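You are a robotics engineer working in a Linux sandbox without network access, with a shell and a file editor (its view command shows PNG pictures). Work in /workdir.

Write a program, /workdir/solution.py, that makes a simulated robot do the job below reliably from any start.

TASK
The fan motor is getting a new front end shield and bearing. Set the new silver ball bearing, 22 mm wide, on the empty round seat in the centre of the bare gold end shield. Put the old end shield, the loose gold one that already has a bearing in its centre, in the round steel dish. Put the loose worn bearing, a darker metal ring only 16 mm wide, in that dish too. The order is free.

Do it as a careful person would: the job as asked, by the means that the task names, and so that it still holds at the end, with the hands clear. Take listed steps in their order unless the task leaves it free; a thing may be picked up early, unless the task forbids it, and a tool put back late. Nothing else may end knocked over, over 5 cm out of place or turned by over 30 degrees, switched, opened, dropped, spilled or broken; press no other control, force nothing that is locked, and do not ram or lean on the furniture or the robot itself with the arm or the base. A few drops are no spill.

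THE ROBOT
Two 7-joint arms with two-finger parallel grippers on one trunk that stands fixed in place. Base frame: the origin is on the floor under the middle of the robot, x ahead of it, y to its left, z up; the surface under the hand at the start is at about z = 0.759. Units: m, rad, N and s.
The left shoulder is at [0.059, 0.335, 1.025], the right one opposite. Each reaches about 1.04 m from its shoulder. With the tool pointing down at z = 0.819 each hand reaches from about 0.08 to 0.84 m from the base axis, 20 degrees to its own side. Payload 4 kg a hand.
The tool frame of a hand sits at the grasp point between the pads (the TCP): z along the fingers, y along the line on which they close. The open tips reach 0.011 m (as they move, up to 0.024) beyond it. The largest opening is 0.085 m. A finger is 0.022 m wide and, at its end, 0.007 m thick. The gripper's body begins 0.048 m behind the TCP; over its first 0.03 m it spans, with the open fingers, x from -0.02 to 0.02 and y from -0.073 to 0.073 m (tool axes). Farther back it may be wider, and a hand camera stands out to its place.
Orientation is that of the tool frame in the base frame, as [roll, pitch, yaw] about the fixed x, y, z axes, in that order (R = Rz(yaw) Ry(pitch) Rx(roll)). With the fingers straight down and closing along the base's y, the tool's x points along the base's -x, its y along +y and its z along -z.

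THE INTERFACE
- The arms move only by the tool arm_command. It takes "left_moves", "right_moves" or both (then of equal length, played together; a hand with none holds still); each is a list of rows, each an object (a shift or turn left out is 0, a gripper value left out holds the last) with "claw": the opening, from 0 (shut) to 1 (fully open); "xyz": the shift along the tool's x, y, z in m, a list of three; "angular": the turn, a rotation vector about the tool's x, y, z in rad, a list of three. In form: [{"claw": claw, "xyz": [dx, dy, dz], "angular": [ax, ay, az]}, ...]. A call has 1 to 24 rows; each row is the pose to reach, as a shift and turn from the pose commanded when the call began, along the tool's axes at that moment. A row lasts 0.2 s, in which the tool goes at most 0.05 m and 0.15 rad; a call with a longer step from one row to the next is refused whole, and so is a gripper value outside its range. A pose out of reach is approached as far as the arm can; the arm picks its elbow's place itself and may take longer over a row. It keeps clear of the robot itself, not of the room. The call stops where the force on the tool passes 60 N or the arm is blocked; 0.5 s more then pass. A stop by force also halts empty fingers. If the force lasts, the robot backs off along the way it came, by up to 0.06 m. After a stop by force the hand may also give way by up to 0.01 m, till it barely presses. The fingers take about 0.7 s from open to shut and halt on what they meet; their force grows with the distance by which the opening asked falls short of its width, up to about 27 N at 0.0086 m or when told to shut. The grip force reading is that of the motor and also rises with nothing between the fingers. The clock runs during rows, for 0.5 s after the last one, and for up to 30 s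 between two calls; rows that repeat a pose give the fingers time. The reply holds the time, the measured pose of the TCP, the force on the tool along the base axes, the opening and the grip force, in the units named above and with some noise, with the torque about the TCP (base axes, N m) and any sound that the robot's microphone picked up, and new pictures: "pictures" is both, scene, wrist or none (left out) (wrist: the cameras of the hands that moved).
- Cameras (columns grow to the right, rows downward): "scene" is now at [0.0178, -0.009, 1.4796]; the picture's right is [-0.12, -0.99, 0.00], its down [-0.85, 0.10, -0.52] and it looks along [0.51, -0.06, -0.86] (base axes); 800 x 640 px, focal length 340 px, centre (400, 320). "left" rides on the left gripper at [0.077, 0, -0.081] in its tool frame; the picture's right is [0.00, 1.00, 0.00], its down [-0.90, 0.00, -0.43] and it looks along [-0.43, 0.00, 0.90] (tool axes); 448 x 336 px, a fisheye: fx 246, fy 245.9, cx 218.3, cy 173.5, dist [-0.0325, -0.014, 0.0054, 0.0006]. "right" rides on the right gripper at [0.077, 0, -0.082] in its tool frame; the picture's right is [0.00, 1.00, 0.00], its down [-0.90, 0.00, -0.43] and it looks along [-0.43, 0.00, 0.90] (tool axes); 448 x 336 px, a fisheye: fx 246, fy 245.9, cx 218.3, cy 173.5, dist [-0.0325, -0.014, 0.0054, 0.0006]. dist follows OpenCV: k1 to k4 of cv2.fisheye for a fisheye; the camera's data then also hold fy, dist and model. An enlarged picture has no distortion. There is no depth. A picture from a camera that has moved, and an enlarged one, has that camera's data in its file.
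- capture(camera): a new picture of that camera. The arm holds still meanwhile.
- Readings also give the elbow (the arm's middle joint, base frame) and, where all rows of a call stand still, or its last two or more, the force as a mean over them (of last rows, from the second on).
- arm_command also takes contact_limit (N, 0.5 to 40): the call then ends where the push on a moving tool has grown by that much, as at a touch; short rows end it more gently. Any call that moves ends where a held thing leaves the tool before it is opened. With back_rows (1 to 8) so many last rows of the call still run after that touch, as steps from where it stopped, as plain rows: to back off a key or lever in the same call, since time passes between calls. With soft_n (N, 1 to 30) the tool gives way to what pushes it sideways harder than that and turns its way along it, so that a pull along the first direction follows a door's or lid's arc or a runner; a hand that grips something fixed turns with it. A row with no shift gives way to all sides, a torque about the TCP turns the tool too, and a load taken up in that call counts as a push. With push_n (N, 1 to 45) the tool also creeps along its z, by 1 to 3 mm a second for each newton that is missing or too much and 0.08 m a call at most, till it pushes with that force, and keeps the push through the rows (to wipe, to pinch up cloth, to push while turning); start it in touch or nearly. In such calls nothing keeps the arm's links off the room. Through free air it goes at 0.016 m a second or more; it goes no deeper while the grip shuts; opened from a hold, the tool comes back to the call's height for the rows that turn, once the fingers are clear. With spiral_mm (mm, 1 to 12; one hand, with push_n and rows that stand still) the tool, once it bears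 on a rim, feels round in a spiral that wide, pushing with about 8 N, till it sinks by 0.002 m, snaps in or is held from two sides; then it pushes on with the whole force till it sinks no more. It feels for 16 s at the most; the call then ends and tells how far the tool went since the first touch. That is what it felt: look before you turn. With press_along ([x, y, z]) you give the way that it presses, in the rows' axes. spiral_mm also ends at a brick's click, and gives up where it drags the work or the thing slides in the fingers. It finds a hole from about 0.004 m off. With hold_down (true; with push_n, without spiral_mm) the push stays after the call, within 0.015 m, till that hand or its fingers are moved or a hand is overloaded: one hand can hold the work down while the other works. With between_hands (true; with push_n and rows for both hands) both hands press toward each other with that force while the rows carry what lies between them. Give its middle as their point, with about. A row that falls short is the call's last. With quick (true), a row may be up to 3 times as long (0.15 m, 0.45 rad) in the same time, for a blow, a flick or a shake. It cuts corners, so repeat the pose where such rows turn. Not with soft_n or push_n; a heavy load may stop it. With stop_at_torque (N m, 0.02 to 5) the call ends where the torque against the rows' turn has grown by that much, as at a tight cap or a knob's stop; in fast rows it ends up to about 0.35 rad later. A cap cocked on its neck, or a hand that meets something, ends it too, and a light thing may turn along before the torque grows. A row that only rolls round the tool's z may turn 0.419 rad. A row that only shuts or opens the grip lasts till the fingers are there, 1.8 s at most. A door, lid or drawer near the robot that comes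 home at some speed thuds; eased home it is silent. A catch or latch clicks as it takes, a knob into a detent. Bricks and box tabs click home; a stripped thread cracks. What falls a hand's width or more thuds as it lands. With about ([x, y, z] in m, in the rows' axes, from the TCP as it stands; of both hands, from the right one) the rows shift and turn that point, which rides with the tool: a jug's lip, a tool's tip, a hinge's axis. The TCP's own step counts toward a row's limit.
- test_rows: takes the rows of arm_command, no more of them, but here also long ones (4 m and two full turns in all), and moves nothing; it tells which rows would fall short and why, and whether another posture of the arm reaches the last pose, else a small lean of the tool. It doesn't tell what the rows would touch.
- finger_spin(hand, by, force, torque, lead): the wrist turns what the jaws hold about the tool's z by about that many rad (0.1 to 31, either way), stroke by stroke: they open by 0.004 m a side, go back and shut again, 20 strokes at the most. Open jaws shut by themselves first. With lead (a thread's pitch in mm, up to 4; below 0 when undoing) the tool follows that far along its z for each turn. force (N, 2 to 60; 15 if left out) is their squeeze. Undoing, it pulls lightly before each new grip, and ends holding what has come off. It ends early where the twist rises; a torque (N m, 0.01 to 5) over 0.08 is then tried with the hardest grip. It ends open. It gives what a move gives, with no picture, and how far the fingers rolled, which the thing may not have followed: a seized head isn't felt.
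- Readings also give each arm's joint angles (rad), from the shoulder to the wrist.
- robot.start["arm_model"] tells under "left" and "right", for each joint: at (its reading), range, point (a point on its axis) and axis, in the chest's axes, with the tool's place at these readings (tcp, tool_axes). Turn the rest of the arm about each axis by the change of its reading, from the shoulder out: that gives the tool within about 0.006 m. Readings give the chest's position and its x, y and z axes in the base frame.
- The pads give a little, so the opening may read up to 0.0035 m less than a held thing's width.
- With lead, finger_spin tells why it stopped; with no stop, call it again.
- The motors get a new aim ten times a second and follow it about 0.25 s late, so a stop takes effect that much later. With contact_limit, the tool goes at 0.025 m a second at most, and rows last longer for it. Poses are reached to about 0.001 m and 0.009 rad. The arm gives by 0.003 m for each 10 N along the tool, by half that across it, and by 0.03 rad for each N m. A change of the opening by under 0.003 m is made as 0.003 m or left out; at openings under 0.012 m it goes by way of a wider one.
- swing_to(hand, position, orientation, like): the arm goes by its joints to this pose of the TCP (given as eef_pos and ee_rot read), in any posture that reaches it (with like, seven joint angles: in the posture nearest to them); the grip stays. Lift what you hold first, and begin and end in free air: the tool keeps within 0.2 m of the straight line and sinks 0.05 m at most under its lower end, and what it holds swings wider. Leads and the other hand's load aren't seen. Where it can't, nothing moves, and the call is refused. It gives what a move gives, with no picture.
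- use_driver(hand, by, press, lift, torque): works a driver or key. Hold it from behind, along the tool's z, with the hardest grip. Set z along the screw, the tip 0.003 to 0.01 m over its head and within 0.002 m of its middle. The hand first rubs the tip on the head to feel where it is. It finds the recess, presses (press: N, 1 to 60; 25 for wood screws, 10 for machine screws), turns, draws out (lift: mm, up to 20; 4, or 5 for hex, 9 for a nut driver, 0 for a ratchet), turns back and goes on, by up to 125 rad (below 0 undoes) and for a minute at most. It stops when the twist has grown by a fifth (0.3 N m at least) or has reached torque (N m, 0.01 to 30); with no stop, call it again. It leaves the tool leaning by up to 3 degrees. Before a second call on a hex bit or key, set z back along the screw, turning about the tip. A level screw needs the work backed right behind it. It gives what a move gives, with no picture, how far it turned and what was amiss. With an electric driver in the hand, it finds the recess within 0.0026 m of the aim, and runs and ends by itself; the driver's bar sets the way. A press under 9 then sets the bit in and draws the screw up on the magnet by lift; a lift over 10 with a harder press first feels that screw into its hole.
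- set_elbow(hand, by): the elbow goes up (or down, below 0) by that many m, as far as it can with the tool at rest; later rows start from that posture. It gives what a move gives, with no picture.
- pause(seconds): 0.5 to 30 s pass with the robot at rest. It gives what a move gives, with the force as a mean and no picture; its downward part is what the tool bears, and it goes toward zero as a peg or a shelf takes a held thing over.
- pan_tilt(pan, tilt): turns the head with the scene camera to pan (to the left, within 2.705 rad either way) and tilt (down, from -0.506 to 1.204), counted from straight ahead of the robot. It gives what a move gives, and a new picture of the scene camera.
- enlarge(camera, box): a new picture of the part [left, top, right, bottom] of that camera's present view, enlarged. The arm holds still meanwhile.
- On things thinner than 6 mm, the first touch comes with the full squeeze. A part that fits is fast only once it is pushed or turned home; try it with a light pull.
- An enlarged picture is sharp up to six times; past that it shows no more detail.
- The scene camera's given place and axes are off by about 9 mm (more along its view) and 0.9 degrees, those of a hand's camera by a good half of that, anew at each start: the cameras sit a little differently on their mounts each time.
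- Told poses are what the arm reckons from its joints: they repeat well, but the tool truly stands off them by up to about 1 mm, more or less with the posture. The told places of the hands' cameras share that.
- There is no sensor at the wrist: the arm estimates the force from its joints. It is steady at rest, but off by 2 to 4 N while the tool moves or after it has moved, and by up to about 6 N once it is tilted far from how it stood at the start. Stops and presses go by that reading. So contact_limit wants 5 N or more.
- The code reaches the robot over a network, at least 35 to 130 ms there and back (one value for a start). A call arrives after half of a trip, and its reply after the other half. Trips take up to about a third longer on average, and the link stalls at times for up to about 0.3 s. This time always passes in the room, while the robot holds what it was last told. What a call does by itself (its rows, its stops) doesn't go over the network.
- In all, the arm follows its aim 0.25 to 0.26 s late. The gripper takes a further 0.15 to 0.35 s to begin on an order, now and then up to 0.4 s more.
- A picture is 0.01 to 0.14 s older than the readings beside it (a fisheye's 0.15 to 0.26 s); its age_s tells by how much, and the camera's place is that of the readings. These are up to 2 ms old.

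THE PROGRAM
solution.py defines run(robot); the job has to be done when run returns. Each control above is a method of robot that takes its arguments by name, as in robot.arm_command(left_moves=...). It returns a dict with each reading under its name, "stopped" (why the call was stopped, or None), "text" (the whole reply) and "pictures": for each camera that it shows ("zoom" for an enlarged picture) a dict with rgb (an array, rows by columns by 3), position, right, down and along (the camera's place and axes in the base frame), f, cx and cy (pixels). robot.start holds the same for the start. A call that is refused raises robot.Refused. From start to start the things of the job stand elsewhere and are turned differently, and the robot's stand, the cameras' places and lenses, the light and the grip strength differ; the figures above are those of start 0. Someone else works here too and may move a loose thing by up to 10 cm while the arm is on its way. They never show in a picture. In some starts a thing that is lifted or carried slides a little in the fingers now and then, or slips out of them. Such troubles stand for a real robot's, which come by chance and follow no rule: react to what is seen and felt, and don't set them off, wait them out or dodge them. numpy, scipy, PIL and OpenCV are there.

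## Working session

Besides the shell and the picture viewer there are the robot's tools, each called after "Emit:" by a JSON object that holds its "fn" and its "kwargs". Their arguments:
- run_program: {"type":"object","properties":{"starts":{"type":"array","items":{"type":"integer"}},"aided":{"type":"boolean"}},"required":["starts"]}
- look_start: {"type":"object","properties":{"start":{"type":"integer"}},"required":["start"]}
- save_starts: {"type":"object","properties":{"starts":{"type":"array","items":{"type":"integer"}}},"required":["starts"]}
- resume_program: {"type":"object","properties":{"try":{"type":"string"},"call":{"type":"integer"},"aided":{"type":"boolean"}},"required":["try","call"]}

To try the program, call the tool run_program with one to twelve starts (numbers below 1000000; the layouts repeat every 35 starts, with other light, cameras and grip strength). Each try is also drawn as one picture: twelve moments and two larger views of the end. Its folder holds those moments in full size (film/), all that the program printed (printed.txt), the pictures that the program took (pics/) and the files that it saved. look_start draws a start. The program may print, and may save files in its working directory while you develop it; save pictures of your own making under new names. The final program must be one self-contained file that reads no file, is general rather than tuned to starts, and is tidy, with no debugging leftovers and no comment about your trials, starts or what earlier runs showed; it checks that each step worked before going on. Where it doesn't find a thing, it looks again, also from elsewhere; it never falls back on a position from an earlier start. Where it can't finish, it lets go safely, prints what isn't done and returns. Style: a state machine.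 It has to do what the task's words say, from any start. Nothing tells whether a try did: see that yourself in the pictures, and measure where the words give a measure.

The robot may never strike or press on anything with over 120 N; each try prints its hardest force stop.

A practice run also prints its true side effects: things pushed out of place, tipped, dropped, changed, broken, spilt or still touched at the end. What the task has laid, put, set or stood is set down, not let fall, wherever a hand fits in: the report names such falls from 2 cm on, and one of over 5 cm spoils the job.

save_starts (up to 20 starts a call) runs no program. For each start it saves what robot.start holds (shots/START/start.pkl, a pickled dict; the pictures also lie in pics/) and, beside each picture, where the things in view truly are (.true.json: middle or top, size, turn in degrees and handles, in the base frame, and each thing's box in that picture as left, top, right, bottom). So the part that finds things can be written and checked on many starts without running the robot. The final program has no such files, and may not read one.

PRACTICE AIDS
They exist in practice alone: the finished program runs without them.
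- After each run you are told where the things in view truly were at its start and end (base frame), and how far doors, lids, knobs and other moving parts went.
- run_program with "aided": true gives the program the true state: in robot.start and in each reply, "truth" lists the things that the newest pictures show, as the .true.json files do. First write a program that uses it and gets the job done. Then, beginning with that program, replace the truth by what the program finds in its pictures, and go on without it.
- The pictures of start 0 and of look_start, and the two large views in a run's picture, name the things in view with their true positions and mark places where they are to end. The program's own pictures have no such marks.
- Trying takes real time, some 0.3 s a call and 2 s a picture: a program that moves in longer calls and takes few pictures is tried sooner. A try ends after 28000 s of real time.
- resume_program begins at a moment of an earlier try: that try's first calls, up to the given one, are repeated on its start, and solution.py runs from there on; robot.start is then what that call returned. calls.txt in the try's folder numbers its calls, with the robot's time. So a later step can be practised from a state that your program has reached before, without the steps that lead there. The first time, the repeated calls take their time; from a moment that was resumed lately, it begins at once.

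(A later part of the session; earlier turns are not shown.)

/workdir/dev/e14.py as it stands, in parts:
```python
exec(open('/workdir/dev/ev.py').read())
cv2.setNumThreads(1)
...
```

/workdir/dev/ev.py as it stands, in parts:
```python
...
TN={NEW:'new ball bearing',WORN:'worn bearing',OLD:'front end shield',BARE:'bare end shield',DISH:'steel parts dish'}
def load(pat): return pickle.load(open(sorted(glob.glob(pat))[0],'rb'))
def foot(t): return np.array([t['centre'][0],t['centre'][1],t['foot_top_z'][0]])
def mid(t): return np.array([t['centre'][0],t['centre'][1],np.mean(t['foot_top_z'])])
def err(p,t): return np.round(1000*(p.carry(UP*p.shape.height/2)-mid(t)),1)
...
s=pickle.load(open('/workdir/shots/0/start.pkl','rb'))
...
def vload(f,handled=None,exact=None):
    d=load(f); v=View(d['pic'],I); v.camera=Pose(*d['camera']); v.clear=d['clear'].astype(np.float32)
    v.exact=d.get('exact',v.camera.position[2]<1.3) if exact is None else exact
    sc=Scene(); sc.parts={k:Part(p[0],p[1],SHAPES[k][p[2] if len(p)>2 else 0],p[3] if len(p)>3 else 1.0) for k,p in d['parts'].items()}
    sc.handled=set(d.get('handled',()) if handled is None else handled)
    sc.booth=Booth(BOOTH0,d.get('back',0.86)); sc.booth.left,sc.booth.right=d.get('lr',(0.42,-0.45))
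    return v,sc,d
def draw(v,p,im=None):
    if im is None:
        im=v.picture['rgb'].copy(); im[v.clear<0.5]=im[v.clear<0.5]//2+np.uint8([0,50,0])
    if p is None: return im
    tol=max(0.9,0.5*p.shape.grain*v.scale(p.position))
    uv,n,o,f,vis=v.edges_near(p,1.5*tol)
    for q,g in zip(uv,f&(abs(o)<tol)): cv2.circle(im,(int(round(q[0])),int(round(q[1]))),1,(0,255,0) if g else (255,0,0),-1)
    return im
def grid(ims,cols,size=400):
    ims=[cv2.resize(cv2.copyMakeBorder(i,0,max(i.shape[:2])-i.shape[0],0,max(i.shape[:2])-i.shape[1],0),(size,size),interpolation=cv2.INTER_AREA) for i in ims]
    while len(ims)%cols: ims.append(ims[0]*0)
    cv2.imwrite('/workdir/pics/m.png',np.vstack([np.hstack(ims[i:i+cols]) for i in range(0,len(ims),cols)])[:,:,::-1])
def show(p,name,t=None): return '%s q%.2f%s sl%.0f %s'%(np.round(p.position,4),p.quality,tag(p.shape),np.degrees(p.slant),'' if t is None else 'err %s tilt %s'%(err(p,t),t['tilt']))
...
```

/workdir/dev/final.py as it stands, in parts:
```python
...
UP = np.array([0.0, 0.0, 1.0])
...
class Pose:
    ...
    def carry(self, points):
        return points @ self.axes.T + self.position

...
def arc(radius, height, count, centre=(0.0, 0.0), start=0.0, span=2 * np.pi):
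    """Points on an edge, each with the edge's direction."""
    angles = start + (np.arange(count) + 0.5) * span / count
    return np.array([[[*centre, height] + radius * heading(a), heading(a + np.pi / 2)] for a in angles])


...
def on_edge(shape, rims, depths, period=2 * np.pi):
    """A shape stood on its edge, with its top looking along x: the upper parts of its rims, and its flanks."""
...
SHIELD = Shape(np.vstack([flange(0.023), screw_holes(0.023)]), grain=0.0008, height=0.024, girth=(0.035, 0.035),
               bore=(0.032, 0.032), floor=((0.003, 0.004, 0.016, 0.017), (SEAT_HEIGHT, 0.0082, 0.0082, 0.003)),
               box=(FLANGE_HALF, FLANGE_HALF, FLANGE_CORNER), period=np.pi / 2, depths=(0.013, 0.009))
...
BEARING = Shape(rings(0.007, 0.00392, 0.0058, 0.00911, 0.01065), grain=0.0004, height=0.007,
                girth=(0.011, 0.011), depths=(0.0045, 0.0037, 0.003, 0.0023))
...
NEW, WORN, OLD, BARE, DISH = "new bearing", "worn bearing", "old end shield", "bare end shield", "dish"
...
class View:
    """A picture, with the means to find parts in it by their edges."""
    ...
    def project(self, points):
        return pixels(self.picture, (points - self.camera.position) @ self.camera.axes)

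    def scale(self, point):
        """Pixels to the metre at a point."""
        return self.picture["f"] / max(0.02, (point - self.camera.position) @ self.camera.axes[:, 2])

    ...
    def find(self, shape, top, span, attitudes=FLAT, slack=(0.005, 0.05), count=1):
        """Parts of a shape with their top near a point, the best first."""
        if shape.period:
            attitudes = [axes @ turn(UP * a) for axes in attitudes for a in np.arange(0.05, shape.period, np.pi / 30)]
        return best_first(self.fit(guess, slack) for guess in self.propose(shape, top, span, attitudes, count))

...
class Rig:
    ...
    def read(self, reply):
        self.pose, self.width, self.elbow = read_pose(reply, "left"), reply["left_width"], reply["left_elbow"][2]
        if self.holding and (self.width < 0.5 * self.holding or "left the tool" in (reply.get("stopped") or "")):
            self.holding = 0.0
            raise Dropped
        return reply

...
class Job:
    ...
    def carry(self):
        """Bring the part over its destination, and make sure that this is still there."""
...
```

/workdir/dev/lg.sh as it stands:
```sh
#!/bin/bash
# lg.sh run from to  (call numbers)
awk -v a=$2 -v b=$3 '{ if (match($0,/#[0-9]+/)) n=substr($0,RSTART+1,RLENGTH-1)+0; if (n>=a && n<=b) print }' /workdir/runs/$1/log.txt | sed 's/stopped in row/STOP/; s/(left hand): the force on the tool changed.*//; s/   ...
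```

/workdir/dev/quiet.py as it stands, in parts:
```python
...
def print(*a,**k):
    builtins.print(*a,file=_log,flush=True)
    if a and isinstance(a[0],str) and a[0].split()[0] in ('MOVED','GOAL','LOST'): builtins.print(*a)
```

```bash
cd /workdir && cat > dev/e16.py <<'E'
exec(open('/workdir/dev/ev.py').read())
ims=[]
for n in ('067','079','091'):
    v,sc,d=vload('runs/016_start22/v%s.pkl'%n)
    t=d['truth'][TN[OLD]]
    print(t['centre'],t['foot_top_z'],t['tilt'], d['point'])
    last=sc.parts[OLD]
    best=v.find(SHIELD, np.array([*t['centre'][:2],t['foot_top_z'][1]]),0.012,slack=(0.005,0.1),count=2)
    for b in best: print(show(b,OLD,t))
    b2=v.find(SHIELD, d['point'],0.012,slack=(0.005,0.1),count=2)
    for b in b2: print('  from point',show(b,OLD,t))
    ims.append(draw(v,best[0] if best else None))
grid(ims,3,500)
E
python3 dev/e16.py
```

```text
[0.636, -0.218, 0.819] [0.803, 0.834] 6 [ 0.63708354 -0.21891748  0.83906567]
[ 0.6351 -0.2191  0.8086] q0.45 sl7 err [0.  0.2 2. ] tilt 6
  from point [ 0.6337 -0.2177  0.8154] q0.38 sl3 err [-2.6 -0.1  8.9] tilt 6
[0.631, -0.212, 0.819] [0.807, 0.832] 0 [ 0.63357307 -0.21448126  0.83840365]
[ 0.632  -0.2127  0.8073] q0.59 sl1 err [ 1.  -0.9 -0.2] tilt 0
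  from point [ 0.636  -0.2231  0.814 ] q0.26 sl2 err [  4.5 -11.    6.5] tilt 0
[0.64, -0.215, 0.819] [0.807, 0.831] 0 [ 0.64209079 -0.21722948  0.83857699]
[ 0.631  -0.2172  0.8065] q0.24 sl1 err [-9.  -2.1 -0.5] tilt 0
  from point [ 0.6382 -0.2149  0.8157] q0.35 sl0 err [-1.8  0.2  8.7] tilt 0
```

View /workdir/pics/m.png

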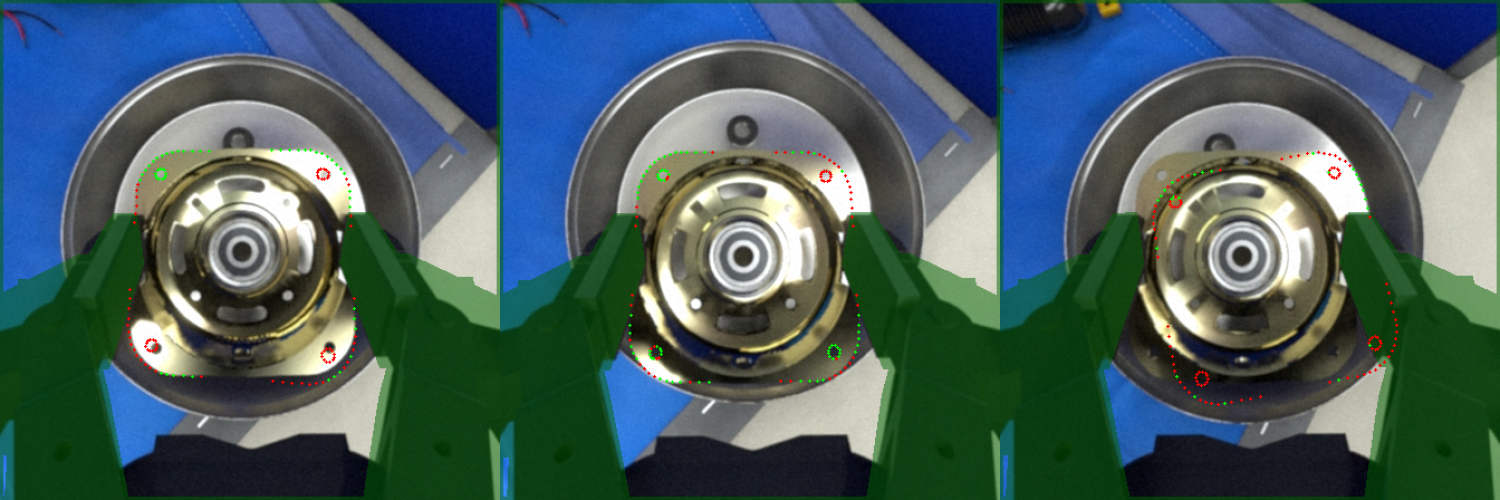

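```bash
cd /workdir && dev/lg.sh 016_start22 135 400 | grep -v "^ #" | cut -c1-150
```

```text
== INSPECT worn bearing t223 #137
 view v140 left [ 0.646 -0.228 0.802] 0.114
 see dish [ 0.6464 -0.2279 0.76 ] q0.96 sl0 err [ 1.4 -0.9 0. ] tilt 0
 view v142 left [ 0.674 -0.254 0.78 ] 0.033
 see worn bearing [ 0.6741 -0.2535 0.774 ] q0.94 sl0 err [ 0.1 -0.5 0. ] tilt 0
== INSPECT new bearing t235 #142
 view v145 left [0.647 0.035 0.784] 0.085
 see bare end shield [0.6457 0.0292 0.76 ] q0.80 sl0 err [ 0.7 -0.8 -0. ] tilt 0
 view v148 left [0.67 0.141 0.767] 0.051
 see new bearing [0.6705 0.1406 0.76 ] q1.00 sl0 err [ 0.5 -0.4 0. ] tilt 0
== GRASP new bearing t242 #148
 grasp plan new bearing w 0.022 cost 16.7 open 0.036 [0.6591 0.1281 0.782 ] tilt 61 az 48
== LAY_ASIDE new bearing t258 #154
 release plan new bearing cost 13.7 open 0.032 [0.5127 0.1687 0.7879] tilt -29 az 47
== INSPECT new bearing t271 #162
 view v165 left [0.646 0.029 0.784] 0.085
 see bare end shield [0.6455 0.0292 0.76 ] q0.91 sl0 err [ 0.5 -0.8 -0. ] tilt 0
 view v168 left [0.5 0.156 0.782] 0.081
 see new bearing
 view v171 left [0.5 0.156 0.782] 0.081
 see new bearing
 !! Missing ('new bearing',)
== SEARCH new bearing t290 #171
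 view v174 left [0.55 0.206 0.76 ] 0.101
 see new bearing [0.5019 0.1537 0.76 ] q0.60E sl0 err [ 0.9 -0.3 -7. ] tilt 90
 view v177 left [0.502 0.154 0.782] 0.051
 see new bearing
 view v180 left [0.55 0.106 0.76 ] 0.101
 see new bearing [0.5019 0.1532 0.76 ] q0.63E sl0 err [ 0.9 -0.8 -7. ] tilt 90
 view v183 left [0.502 0.153 0.782] 0.051
 see new bearing [0.5006 0.1549 0.756 ] q0.68E sl0 err [ -0.4 0.9 -11. ] tilt 90
== INSPECT new bearing t326 #183
 view v186 left [0.645 0.029 0.784] 0.085
 see bare end shield [0.6457 0.0295 0.76 ] q0.91 sl0 err [ 0.7 -0.5 -0. ] tilt 0
 view v189 left [0.501 0.155 0.778] 0.051
 see new bearing
 view v192 left [0.501 0.155 0.778] 0.051
 see new bearing [0.5017 0.154 0.7526] q0.71E sl1 err [ 0.7 -0. -14.4] tilt 90
== GRASP new bearing t341 #192
 grasp plan new bearing w 0.007 cost 55.1 open 0.021 [0.4974 0.1571 0.7884] tilt 13 az -42
== LAY_ASIDE new bearing t359 #197
 release plan new bearing cost 4.8 open 0.017 [0.4952 0.1333 0.7959] tilt 13 az -25
== INSPECT new bearing t368 #202
 view v205 left [0.646 0.029 0.784] 0.085
 see bare end shield [0.6454 0.0294 0.76 ] q0.91 sl0 err [ 0.4 -0.6 -0. ] tilt 0
 view v208 left [0.5 0.131 0.775] 0.081
 see new bearing [0.5014 0.1298 0.7721] q0.60E sl1 err [ 1.5 -1.2 6.1] tilt 90
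== GRASP new bearing t375 #208
 grasp plan new bearing w 0.022 cost 14.0 open 0.036 [0.509 0.1455 0.7963] tilt -25 az 66
== INSPECT new bearing t401 #214
 view v217 left [0.645 0.029 0.784] 0.085
 see bare end shield [0.6453 0.0294 0.76 ] q0.80 sl0 err [ 0.3 -0.6 -0. ] tilt 0
 view v220 left [0.502 0.13 0.794] 0.051
 see new bearing [0.5076 0.1222 0.76 ] q0.67E sl0 err [-1.4 1.2 -6.5] tilt 90
== GRASP new bearing t410 #220
 grasp plan new bearing w 0.022 cost 15.9 open 0.036 [0.4954 0.1072 0.7809] tilt 64 az 51
== LAY_ASIDE new bearing t427 #225
 release plan new bearing cost 5.7 open 0.032 [0.509 0.1269 0.7861] tilt -26 az -25
== INSPECT new bearing t444 #232
 view v235 left [0.645 0.029 0.784] 0.085
 see bare end shield [0.6455 0.0295 0.76 ] q0.90 sl0 err [ 0.5 -0.5 -0. ] tilt 0
 view v238 left [0.5 0.131 0.77 ] 0.081
 see new bearing [0.4997 0.1308 0.76 ] q0.74B sl0 err [ 0.7 -0.2 1. ] tilt 180
== GRASP new bearing t452 #238
 grasp plan new bearing w 0.022 cost 10.3 open 0.036 [0.5048 0.1284 0.787 ] tilt -25 az -25
== LAY_ASIDE new bearing t473 #244
 release plan new bearing cost 14.3 open 0.032 [0.4831 0.1148 0.7797] tilt 65 az 44
== INSPECT new bearing t485 #250
 view v253 left [0.646 0.03 0.784] 0.085
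 see bare end shield [0.6454 0.0295 0.76 ] q0.88 sl0 err [ 0.4 -0.5 -0. ] tilt 0
 view v256 left [0.5 0.131 0.785] 0.081
 see new bearing
 view v259 left [0.5 0.131 0.785] 0.081
 see new bearing
 !! Missing ('new bearing',)
== SEARCH new bearing t507 #259
 view v262 left [0.55 0.181 0.76 ] 0.101
 see new bearing [0.5003 0.1309 0.76 ] q0.64E sl0 err [ 0.3 -0.1 -7. ] tilt 90
 view v265 left [0.5 0.131 0.782] 0.051
 see new bearing [0.4995 0.1317 0.76 ] q0.69E sl0 err [-0.5 0.7 -7. ] tilt 90
== INSPECT new bearing t530 #265
 view v268 left [0.645 0.029 0.784] 0.085
 see bare end shield [0.6456 0.0295 0.76 ] q0.80 sl0 err [ 0.6 -0.5 -0. ] tilt 0
 view v271 left [0.499 0.132 0.782] 0.051
 see new bearing
 view v274 left [0.499 0.132 0.782] 0.051
 see new bearing [0.4993 0.132 0.7564] q0.68E sl1 err [ -0.8 0.9 -10.6] tilt 90
== GRASP new bearing t546 #274
 grasp plan new bearing w 0.022 cost 18.4 open 0.036 [0.486 0.1191 0.7816] tilt 65 az 44
== LAY_ASIDE new bearing t561 #279
 release plan new bearing cost 7.6 open 0.032 [0.5133 0.125 0.7861] tilt -26 az -25
== INSPECT new bearing t572 #285
 view v288 left [0.646 0.03 0.784] 0.085
 see bare end shield [0.6456 0.0293 0.76 ] q0.94 sl0 err [ 0.6 -0.7 -0. ] tilt 0
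 view v291 left [0.501 0.13 0.771] 0.081
 see new bearing [0.5043 0.1276 0.76 ] q0.78B sl0 err [ 0.3 -1.4 -4. ] tilt 180
== GRASP new bearing t581 #291
 grasp plan new bearing w 0.022 cost 10.3 open 0.036 [0.5095 0.1252 0.787 ] tilt -25 az -25
== LAY_ASIDE new bearing t597 #299
 release plan new bearing cost 14.5 open 0.032 [0.4831 0.1148 0.7797] tilt 65 az 44
== INSPECT new bearing t610 #305
 view v308 left [0.646 0.029 0.784] 0.085
 see bare end shield [0.6456 0.0293 0.76 ] q0.82 sl0 err [ 0.6 -0.7 -0. ] tilt 0
 view v311 left [0.499 0.131 0.785] 0.081
 see new bearing
 view v314 left [0.499 0.131 0.785] 0.081
 see new bearing [0.4994 0.1305 0.7531] q0.63E sl1 err [ 0.4 -0.6 -13.9] tilt 90
== GRASP new bearing t631 #314
 grasp plan new bearing w 0.007 cost 55.2 open 0.021 [0.4954 0.1335 0.7889] tilt 12 az -46
== LAY_ASIDE new bearing t652 #321
 release plan new bearing cost 4.3 open 0.017 [0.4952 0.1333 0.7959] tilt 13 az -25
== INSPECT new bearing t661 #326
 view v329 left [0.646 0.029 0.784] 0.085
 see bare end shield [0.6457 0.0297 0.76 ] q0.88 sl0 err [ 0.7 -0.3 0. ] tilt 0
 view v332 left [0.5 0.131 0.774] 0.081
 see new bearing [0.5005 0.1305 0.76 ] q0.67E sl0 err [ 0.5 -0.5 -6. ] tilt 90
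== GRASP new bearing t668 #332
 grasp plan new bearing w 0.022 cost 16.8 open 0.036 [0.4942 0.1173 0.7875] tilt -25 az -115
== LAY_ASIDE new bearing t692 #338
 release plan new bearing cost 10.8 open 0.032 [0.4852 0.0014 0.7797] tilt 65 az -108
== INSPECT new bearing t706 #345
 view v348 left [0.646 0.03 0.784] 0.085
 see bare end shield [0.6456 0.0294 0.76 ] q0.88 sl0 err [ 0.6 -0.6 0. ] tilt 0
 view v351 left [ 0.48 -0.014 0.768] 0.081
 see new bearing [ 0.4801 -0.0158 0.76 ] q0.81B sl0 err [ 1.1 -0.8 -1. ] tilt 180
== GRASP new bearing t715 #351
 grasp plan new bearing w 0.022 cost 10.3 open 0.036 [ 0.4844 -0.0194 0.787 ] tilt -25 az -40
== LAY_ASIDE new bearing t730 #359
 release plan new bearing cost 14.3 open 0.032 [ 0.4594 -0.0257 0.7797] tilt 65 az 29
== INSPECT new bearing t743 #365
 view v368 left [0.646 0.029 0.784] 0.085
 see bare end shield [0.6453 0.0295 0.76 ] q0.89 sl0 err [ 0.3 -0.5 0. ] tilt 0
 view v371 left [ 0.48 -0.014 0.785] 0.081
 see new bearing [ 0.4802 -0.0147 0.7521] q0.63E sl1 err [ 0.2 2.3 -14.4] tilt 90
== INSPECT worn bearing t752 #371
 view v374 left [ 0.646 -0.228 0.802] 0.114
 see dish [ 0.6462 -0.2281 0.76 ] q0.88 sl0 err [ 1.2 -1.1 0. ] tilt 0
 view v376 left [ 0.674 -0.254 0.78 ] 0.033
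 see worn bearing [ 0.6741 -0.2536 0.774 ] q0.92 sl0 err [ 0.1 -0.6 0. ] tilt 0
== INSPECT old end shield t767 #376
 view v379 left [ 0.646 -0.228 0.802] 0.114
 see dish [ 0.6463 -0.2279 0.76 ] q0.94 sl0 err [ 1.3 -0.9 0. ] tilt 0
 view v381 left [ 0.637 -0.22 0.798] 0.07
 see old end shield [ 0.6375 -0.2203 0.774 ] q0.64 sl0 err [ 0.5 -0.3 0. ] tilt 0
== LEAVE old end shield t770 #381
booth 0.356000000000001 -0.33599999999999963 0.8111999827989066
```

```bash
cd /workdir && cat > dev/e17.py <<'E'
exec(open('/workdir/dev/ev.py').read())
ims=[]
for n in ('168','171','177','189','192','208','220','256','259','265','274','311','332','371','238','351'):
    v,sc,d=vload('runs/016_start22/v%s.pkl'%n)
    t=d['truth'][TN[NEW]]
    c=np.array([*t['centre'][:2],0.771])
    uv=v.project(c); r=int(0.02*v.scale(c)); 
    print(n,t['centre'],t['foot_top_z'],t['tilt'],t.get('turn'),t.get('size'),'px/mm %.1f'%(v.scale(c)/1000), v.picture['rgb'].shape)
    x,y=int(uv[0]),int(uv[1])
    im=v.picture['rgb'][max(0,y-r):y+r,max(0,x-r):x+r]
    im=cv2.resize(im,(400,400),interpolation=cv2.INTER_CUBIC); cv2.putText(im,n,(5,20),0,0.7,(255,0,0),2)
    ims.append(im)
grid(ims,4,400)
print(t)
E
python3 dev/e17.py
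```

```text
168 [0.501, 0.154, 0.77] [0.757, 0.784] 90 None [0.022, 0.022, 0.007] px/mm 2.3 (448, 448, 3)
171 [0.501, 0.154, 0.77] [0.757, 0.784] 90 None [0.022, 0.022, 0.007] px/mm 2.3 (448, 448, 3)
177 [0.501, 0.154, 0.77] [0.757, 0.784] 90 None [0.022, 0.022, 0.007] px/mm 3.9 (448, 448, 3)
189 [0.501, 0.154, 0.77] [0.757, 0.784] 90 None [0.022, 0.022, 0.007] px/mm 4.0 (448, 448, 3)
192 [0.501, 0.154, 0.77] [0.757, 0.784] 90 None [0.022, 0.022, 0.007] px/mm 4.0 (448, 448, 3)
208 [0.5, 0.131, 0.77] [0.756, 0.783] 90 None [0.022, 0.022, 0.007] px/mm 2.4 (448, 448, 3)
220 [0.509, 0.121, 0.77] [0.755, 0.785] 90 None [0.022, 0.022, 0.007] px/mm 3.8 (448, 448, 3)
256 [0.5, 0.131, 0.77] [0.757, 0.784] 90 None [0.022, 0.022, 0.007] px/mm 2.3 (448, 448, 3)
259 [0.5, 0.131, 0.77] [0.757, 0.784] 90 None [0.022, 0.022, 0.007] px/mm 2.3 (448, 448, 3)
265 [0.5, 0.131, 0.77] [0.757, 0.784] 90 None [0.022, 0.022, 0.007] px/mm 3.9 (448, 448, 3)
274 [0.5, 0.131, 0.77] [0.757, 0.784] 90 None [0.022, 0.022, 0.007] px/mm 3.9 (448, 448, 3)
311 [0.499, 0.131, 0.77] [0.757, 0.784] 90 None [0.022, 0.022, 0.007] px/mm 2.3 (448, 448, 3)
332 [0.5, 0.131, 0.77] [0.756, 0.783] 90 None [0.022, 0.022, 0.007] px/mm 2.4 (448, 448, 3)
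371 [0.48, -0.017, 0.77] [0.755, 0.785] 90 None [0.022, 0.022, 0.007] px/mm 2.3 (448, 448, 3)
238 [0.499, 0.131, 0.762] [0.759, 0.766] 180 None [0.022, 0.022, 0.007] px/mm 2.4 (448, 448, 3)
351 [0.479, -0.015, 0.765] [0.761, 0.768] 180 None [0.022, 0.022, 0.007] px/mm 2.5 (448, 448, 3)
{'name': 'new ball bearing', 'centre': [0.479, -0.015, 0.765], 'size': [0.022, 0.022, 0.007], 'yaw': -93.0, 'tilt': 180, 'foot_top_z': [0.761, 0.768]}
```

View /workdir/pics/m.png

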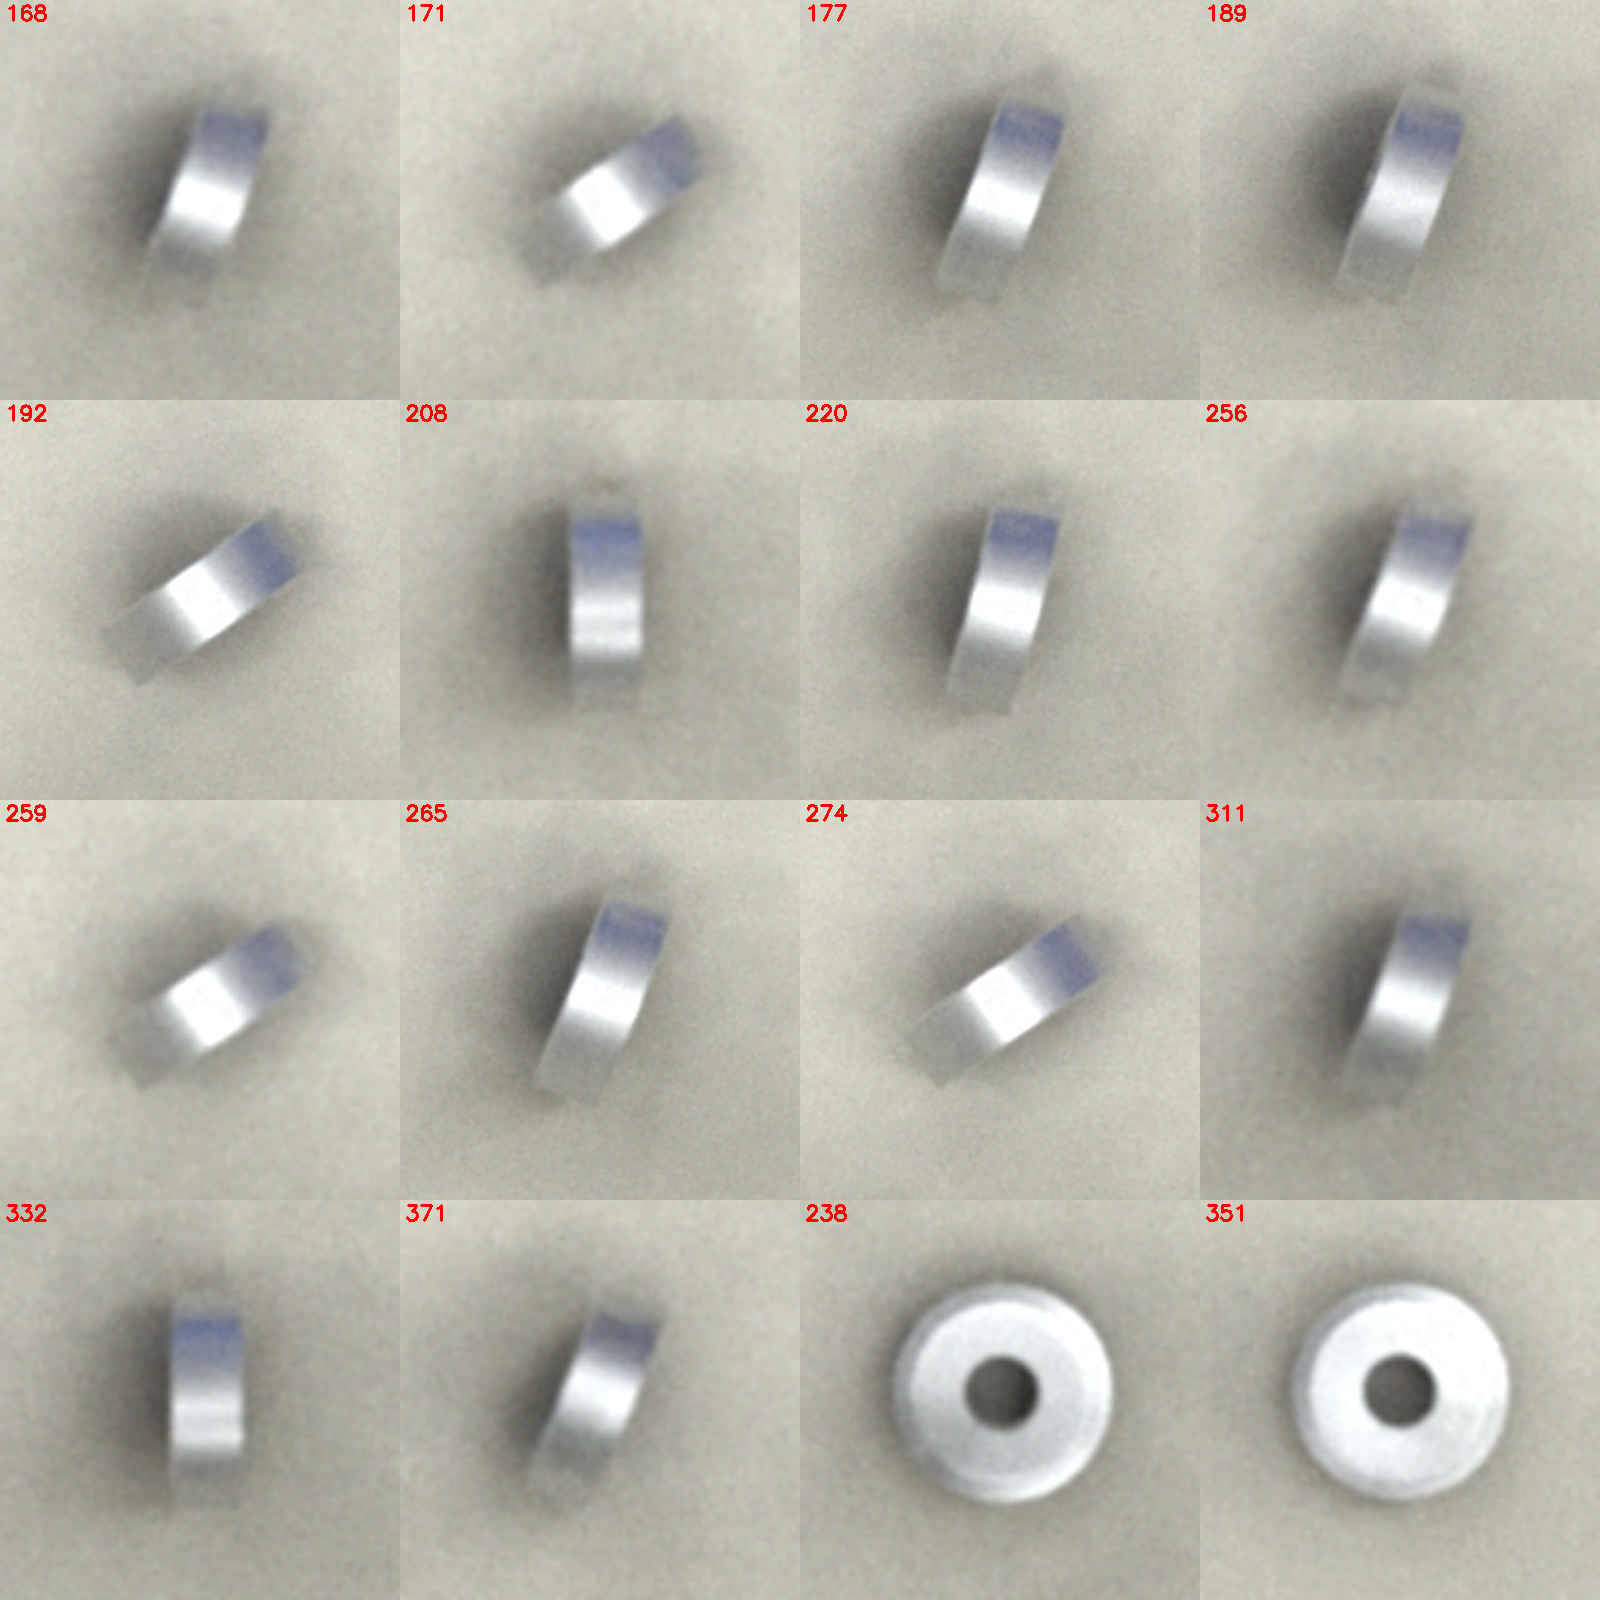

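```bash
cd /workdir && cat > dev/e18.py <<'E'
exec(open('/workdir/dev/ev.py').read())
V=[vload('runs/016_start22/v%s.pkl'%n) for n in ('168','171','177','189','192','208','220','256','259','265','274','311','332','371')]
for label,rims in (('7/0',[arc(0.0108,0.007,50),arc(0.0108,0.0,50)]),('6.8/.2',[arc(0.0108,0.0068,50),arc(0.0108,0.0002,50)]),('6.6/.4',[arc(0.0108,0.0066,50),arc(0.0108,0.0004,50)]),('6.4/.6',[arc(0.0108,0.0064,50),arc(0.0108,0.0006,50)])):
    S=on_edge(BEARING,rims,depths=(0.005,),period=np.pi)
    qs=[];ims=[];es=[]
    for v,sc,d in V:
        t=d['truth'][TN[NEW]]
        b=v.find(S,np.array([*t['centre'][:2],0.782]),0.02,slack=(1e-4,1e-3))
        qs.append(b[0].quality if b else 0); es.append(np.linalg.norm(err(b[0],t)[:2]) if b else 99)
        if b:
            uv=v.project(b[0].top); r=int(0.018*v.scale(b[0].top)); x,y=int(uv[0]),int(uv[1])
            ims.append(draw(v,b[0])[y-r:y+r,x-r:x+r])
    print(label,np.round(qs,2),np.round(es,1))
    if label=='6.8/.2': grid(ims[:8],4,350)
E
python3 dev/e18.py
```

```text
7/0 [0.3  0.3  0.59 0.67 0.58 0.48 0.73 0.61 0.58 0.66 0.62 0.62 0.37 0.51] [3.8 0.9 0.9 0.8 0.3 2.5 1.8 3.5 0.4 0.9 1.4 2.  3.4 1.9]
6.8/.2 [0.3  0.3  0.66 0.66 0.51 0.52 0.77 0.61 0.67 0.66 0.72 0.59 0.44 0.51] [3.8 0.9 0.9 0.7 0.1 2.4 1.8 3.5 0.4 0.9 1.4 2.  3.4 1.9]
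6.6/.4 [0.3  0.37 0.58 0.64 0.51 0.3  0.66 0.56 0.62 0.58 0.59 0.48 0.44 0.55] [3.9 0.9 0.8 0.7 0.  2.1 1.8 3.5 0.4 0.9 1.4 3.4 3.4 2. ]
6.4/.6 [0.41 0.3  0.56 0.5  0.53 0.44 0.56 0.53 0.3  0.59 0.44 0.3  0.37 0.48] [3.9 1.  1.1 1.  0.3 6.  1.9 3.5 0.9 0.9 1.5 7.6 3.4 2.1]
```

View /workdir/pics/m.png

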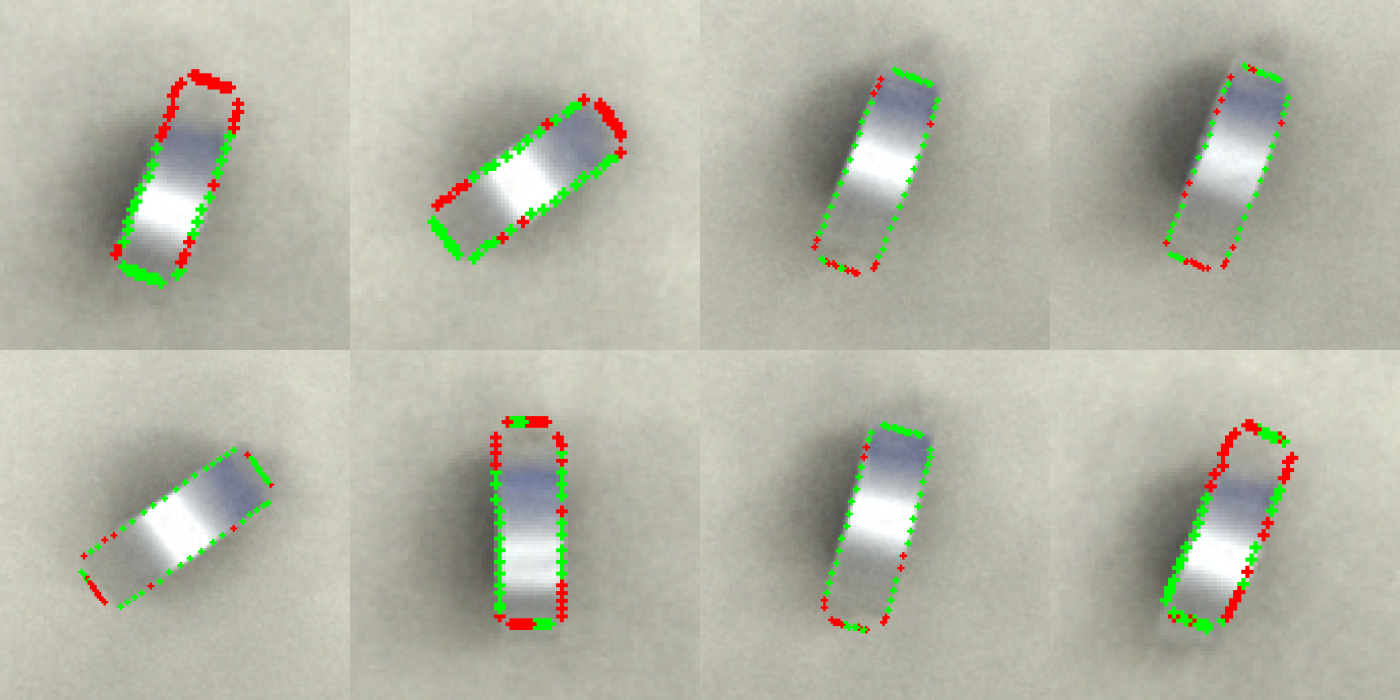

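```bash
cd /workdir && grep -h "see old end shield" runs/01[2-6]*/log.txt | awk '{ if (match($0,/0\.77[0-9]* *\] q[0-9.]+/)) print substr($0,RSTART,RLENGTH) }' | sed 's/.*q//' | sort | uniq -c | tr '\n' ';'; echo; echo holds; grep -h -A1 "SET_DOWN old" runs/01[2-6]*/log.txt >/dev/null; for f in runs/01[2-6]*/log.txt; do awk '/SET_DOWN old/{f=1} f&&/hold/{print; f=0}' $f; done | sed 's/  */ /g' | cut -c1-90 | head -40; grep -h "see bare end shield" runs/01[2-6]*/log.txt | awk '{ if (match($0,/\] q[0-9.]+/)) print substr($0,RSTART+3,3) }' | sort | uniq -c | tr '\n' ';'
```

```text
      1 0.47;      2 0.50;      1 0.59;      1 0.60;      1 0.62;      3 0.63;      2 0.64;      2 0.65;      2 0.66;      2 0.68;      1 0.69;      2 0.70;      2 0.71;      1 0.72;      1 0.73;      1 0.74;      1 0.75;      1 0.76;      3 0.77;      4 0.78;      1 0.79;      6 0.80;      1 0.82;      2 0.84;      2 0.85;      1 0.86;      2 0.87;      1 0.88;      1 0.89;      2 0.90;      2 0.91;      2 0.93;      1 0.95;      1 0.96;
holds
 hold [-10.7 -0.2 26.3] slant 1.0 err [ 0.1 0. -0.5] tilt 0
 hold [-10.8 -0.5 26.8] slant 0.8 err [ 1.5 0.7 -0.5] tilt 0
 hold [-8. 1.5 26.6] slant 0.8 err [ 1.1 -2.3 3.7] tilt 1
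 hold [-10.2 0.1 26.3] slant 1.0 err [-0.1 -0.2 1.1] tilt 1
 hold [-10. -0.3 27.2] slant 0.6 err [ 0.5 0.4 -0.3] tilt 0
 hold [-10.4 -0.8 27.5] slant 0.3 err [-0.6 0.7 -0.2] tilt 0
 hold [-10.5 -0.6 26.5] slant 1.0 err [1. 0.3 0.1] tilt 0
 hold [-9. 0.3 26. ] slant 0.6 err [-1.4 0. 0.9] tilt 0
 hold [-9.5 -0.6 26.2] slant 0.0 err [0.9 1. 0.9] tilt 0
 hold [-14.2 -0.8 29.4] slant 1.2 err [0.9 0.5 0.9] tilt 2
 hold [-10.8 0.7 26.8] slant 0.5 err [ 0. -0.8 -0.3] tilt 0
 hold [-14.3 0.1 27.2] q0.61 slant 1.2 err [ 0.6 -1.1 0.3] tilt 1
 hold [-11.3 -0.1 25.6] q0.61 slant 0.3 err [-0.4 -0.1 -0.4] tilt 0
 hold [-11.8 0.1 24.7] q0.72 slant 1.2 err [ 0.2 -0.3 0.4] tilt 0
 hold [-11.8 -0.4 25.1] q0.58 slant 1.9 err [-0.9 0.8 0.4] tilt 1
 hold [-10.2 0.6 27.2] q0.66 slant 0.6 err [-0.8 -1. -0.7] tilt 1
 hold [-10.1 -0.1 28.7] q0.58 slant 2.8 err [-0.8 0.1 0.2] tilt 1
 hold [-20. -0.3 29.8] q0.56 slant 0.2 err [-0.1 0.1 -0.9] tilt 180
 hold [ 1.2 0.4 25.9] q0.61 slant 0.2 err [-0.2 -0.7 0.1] tilt 1
 hold [-11.2 -0.4 25.8] q0.66 slant 1.3 err [-0.8 0.1 -0.9] tilt 0
 hold [-9.1 0.1 25.8] q0.66 slant 0.1 err [-0.7 -0.5 -0.4] tilt 1
 hold [-11.6 -0. 25. ] q0.00 slant 0.3 err [ 1.1 -1. 8.6] tilt 6
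 hold [-11.6 -0. 25. ] q0.00 slant 0.4 err [ 2.6 -2.4 7.1] tilt 0
 hold [-11.6 -0. 25. ] q0.00 slant 0.4 err [ 2.1 -2.3 7.6] tilt 0
 hold [-3.8 -0.2 26.8] q0.69 slant 0.4 err [-0.1 -0.4 0.1] tilt 0
 hold [-1.9 -0.3 27.7] q0.61 slant 1.1 err [-0.5 1.4 -0.2] tilt 1
      3 0.3;      3 0.4;      3 0.5;      1 0.6;     14 0.7;     50 0.8;     81 0.9;     17 1.0;
```

```bash
cd /workdir && cat > dev/e19.py <<'E'
exec(open('/workdir/dev/ev.py').read())
BEAR=BEARING.edges
models={'plain':SHIELD,'b3':replace(SHIELD,edges=np.vstack([SHIELD.edges,BEAR[::3]])),'b2':replace(SHIELD,edges=np.vstack([SHIELD.edges,BEAR[::2]]))}
res={k:[] for k in models}
for f in sorted(glob.glob('runs/01[3-6]*/v*.pkl')):
    d=load(f); t=d['truth'].get(TN[OLD])
    if not t or t['tilt']>10 or d['camera'][0][2]>1.3: continue
    top=np.array([*t['centre'][:2],t['centre'][2]+0.012])
    if np.linalg.norm(top-d['point'])>0.012: continue
    v=View(d['pic'],I); v.camera=Pose(*d['camera']); v.clear=d['clear'].astype(np.float32)
    kind='held' if t['centre'][2]>0.8 else 'dish' if t['centre'][2]>0.78 else 'cloth'
    for k,S in models.items():
        b=v.find(S,d['point'],0.02,count=2)
        e=(b[0].carry(UP*0.012)-t['centre'])*1000 if b else np.full(3,99.)
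        res[k].append((kind,b[0].quality if b else 0,np.hypot(*e[:2]),e[2],np.degrees(b[0].slant)-t['tilt'] if b else 0))
for kind in ('cloth','dish','held'):
    for k in models:
        a=np.array([r[1:] for r in res[k] if r[0]==kind])
        print(kind,k,len(a),'q',np.round(np.percentile(a[:,0],[0,10,50,90]),2),'xy',np.round(np.percentile(a[:,1],[50,90,100]),1),'z',np.round(np.percentile(a[:,2],[0,10,50,90,100]),1),'slant',np.round(np.percentile(a[:,3],[0,50,90,100]),1))
E
time python3 dev/e19.py
```

```text
cloth plain 45 q [0.74 0.82 0.88 0.95] xy [0.9 1.4 1.8] z [-1.1 -0.8 -0.2  0.3  0.5] slant [-1.1  0.3  0.7  1.3]
cloth b3 45 q [0.47 0.81 0.88 0.95] xy [0.8 1.4 1.7] z [-1.2 -0.9 -0.1  0.3  9.6] slant [-0.4  0.3  0.7  1.6]
cloth b2 45 q [0.4  0.82 0.89 0.95] xy [0.8 1.4 1.7] z [-1.2 -0.9 -0.1  0.3  5.4] slant [-0.2  0.3  0.8  1.5]
dish plain 45 q [0.38 0.43 0.75 0.87] xy [1.  1.8 2.9] z [-1.7 -1.1 -0.6  3.1  7.8] slant [0.1 0.6 1.  1.6]
dish b3 45 q [0.4  0.56 0.81 0.91] xy [0.9 1.6 2.2] z [-1.8 -1.3 -0.9 -0.1  4.9] slant [0.1 0.4 1.5 2. ]
dish b2 45 q [0.42 0.58 0.83 0.92] xy [0.9 1.6 2.2] z [-1.8 -1.4 -0.9 -0.2  3.7] slant [0.1 0.4 1.8 2.9]
held plain 14 q [0.24 0.25 0.57 0.71] xy [ 1.3 20.6 24.5] z [-0.9 -0.6  0.3  7.1  8.7] slant [-4.3  0.2  1.1  1.1]
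held b3 14 q [0.28 0.33 0.72 0.76] xy [0.9 1.6 1.8] z [-1.2 -0.5  0.3  6.7  7.2] slant [-5.2  0.2  0.9  1.6]
held b2 14 q [0.3  0.34 0.74 0.78] xy [1.  1.6 2.1] z [-1.1 -0.6  0.3  6.7  7.1] slant [-5.1  0.1  0.7  1.7]
real	0m56.954s
user	0m52.231s
sys	0m0.995s
```

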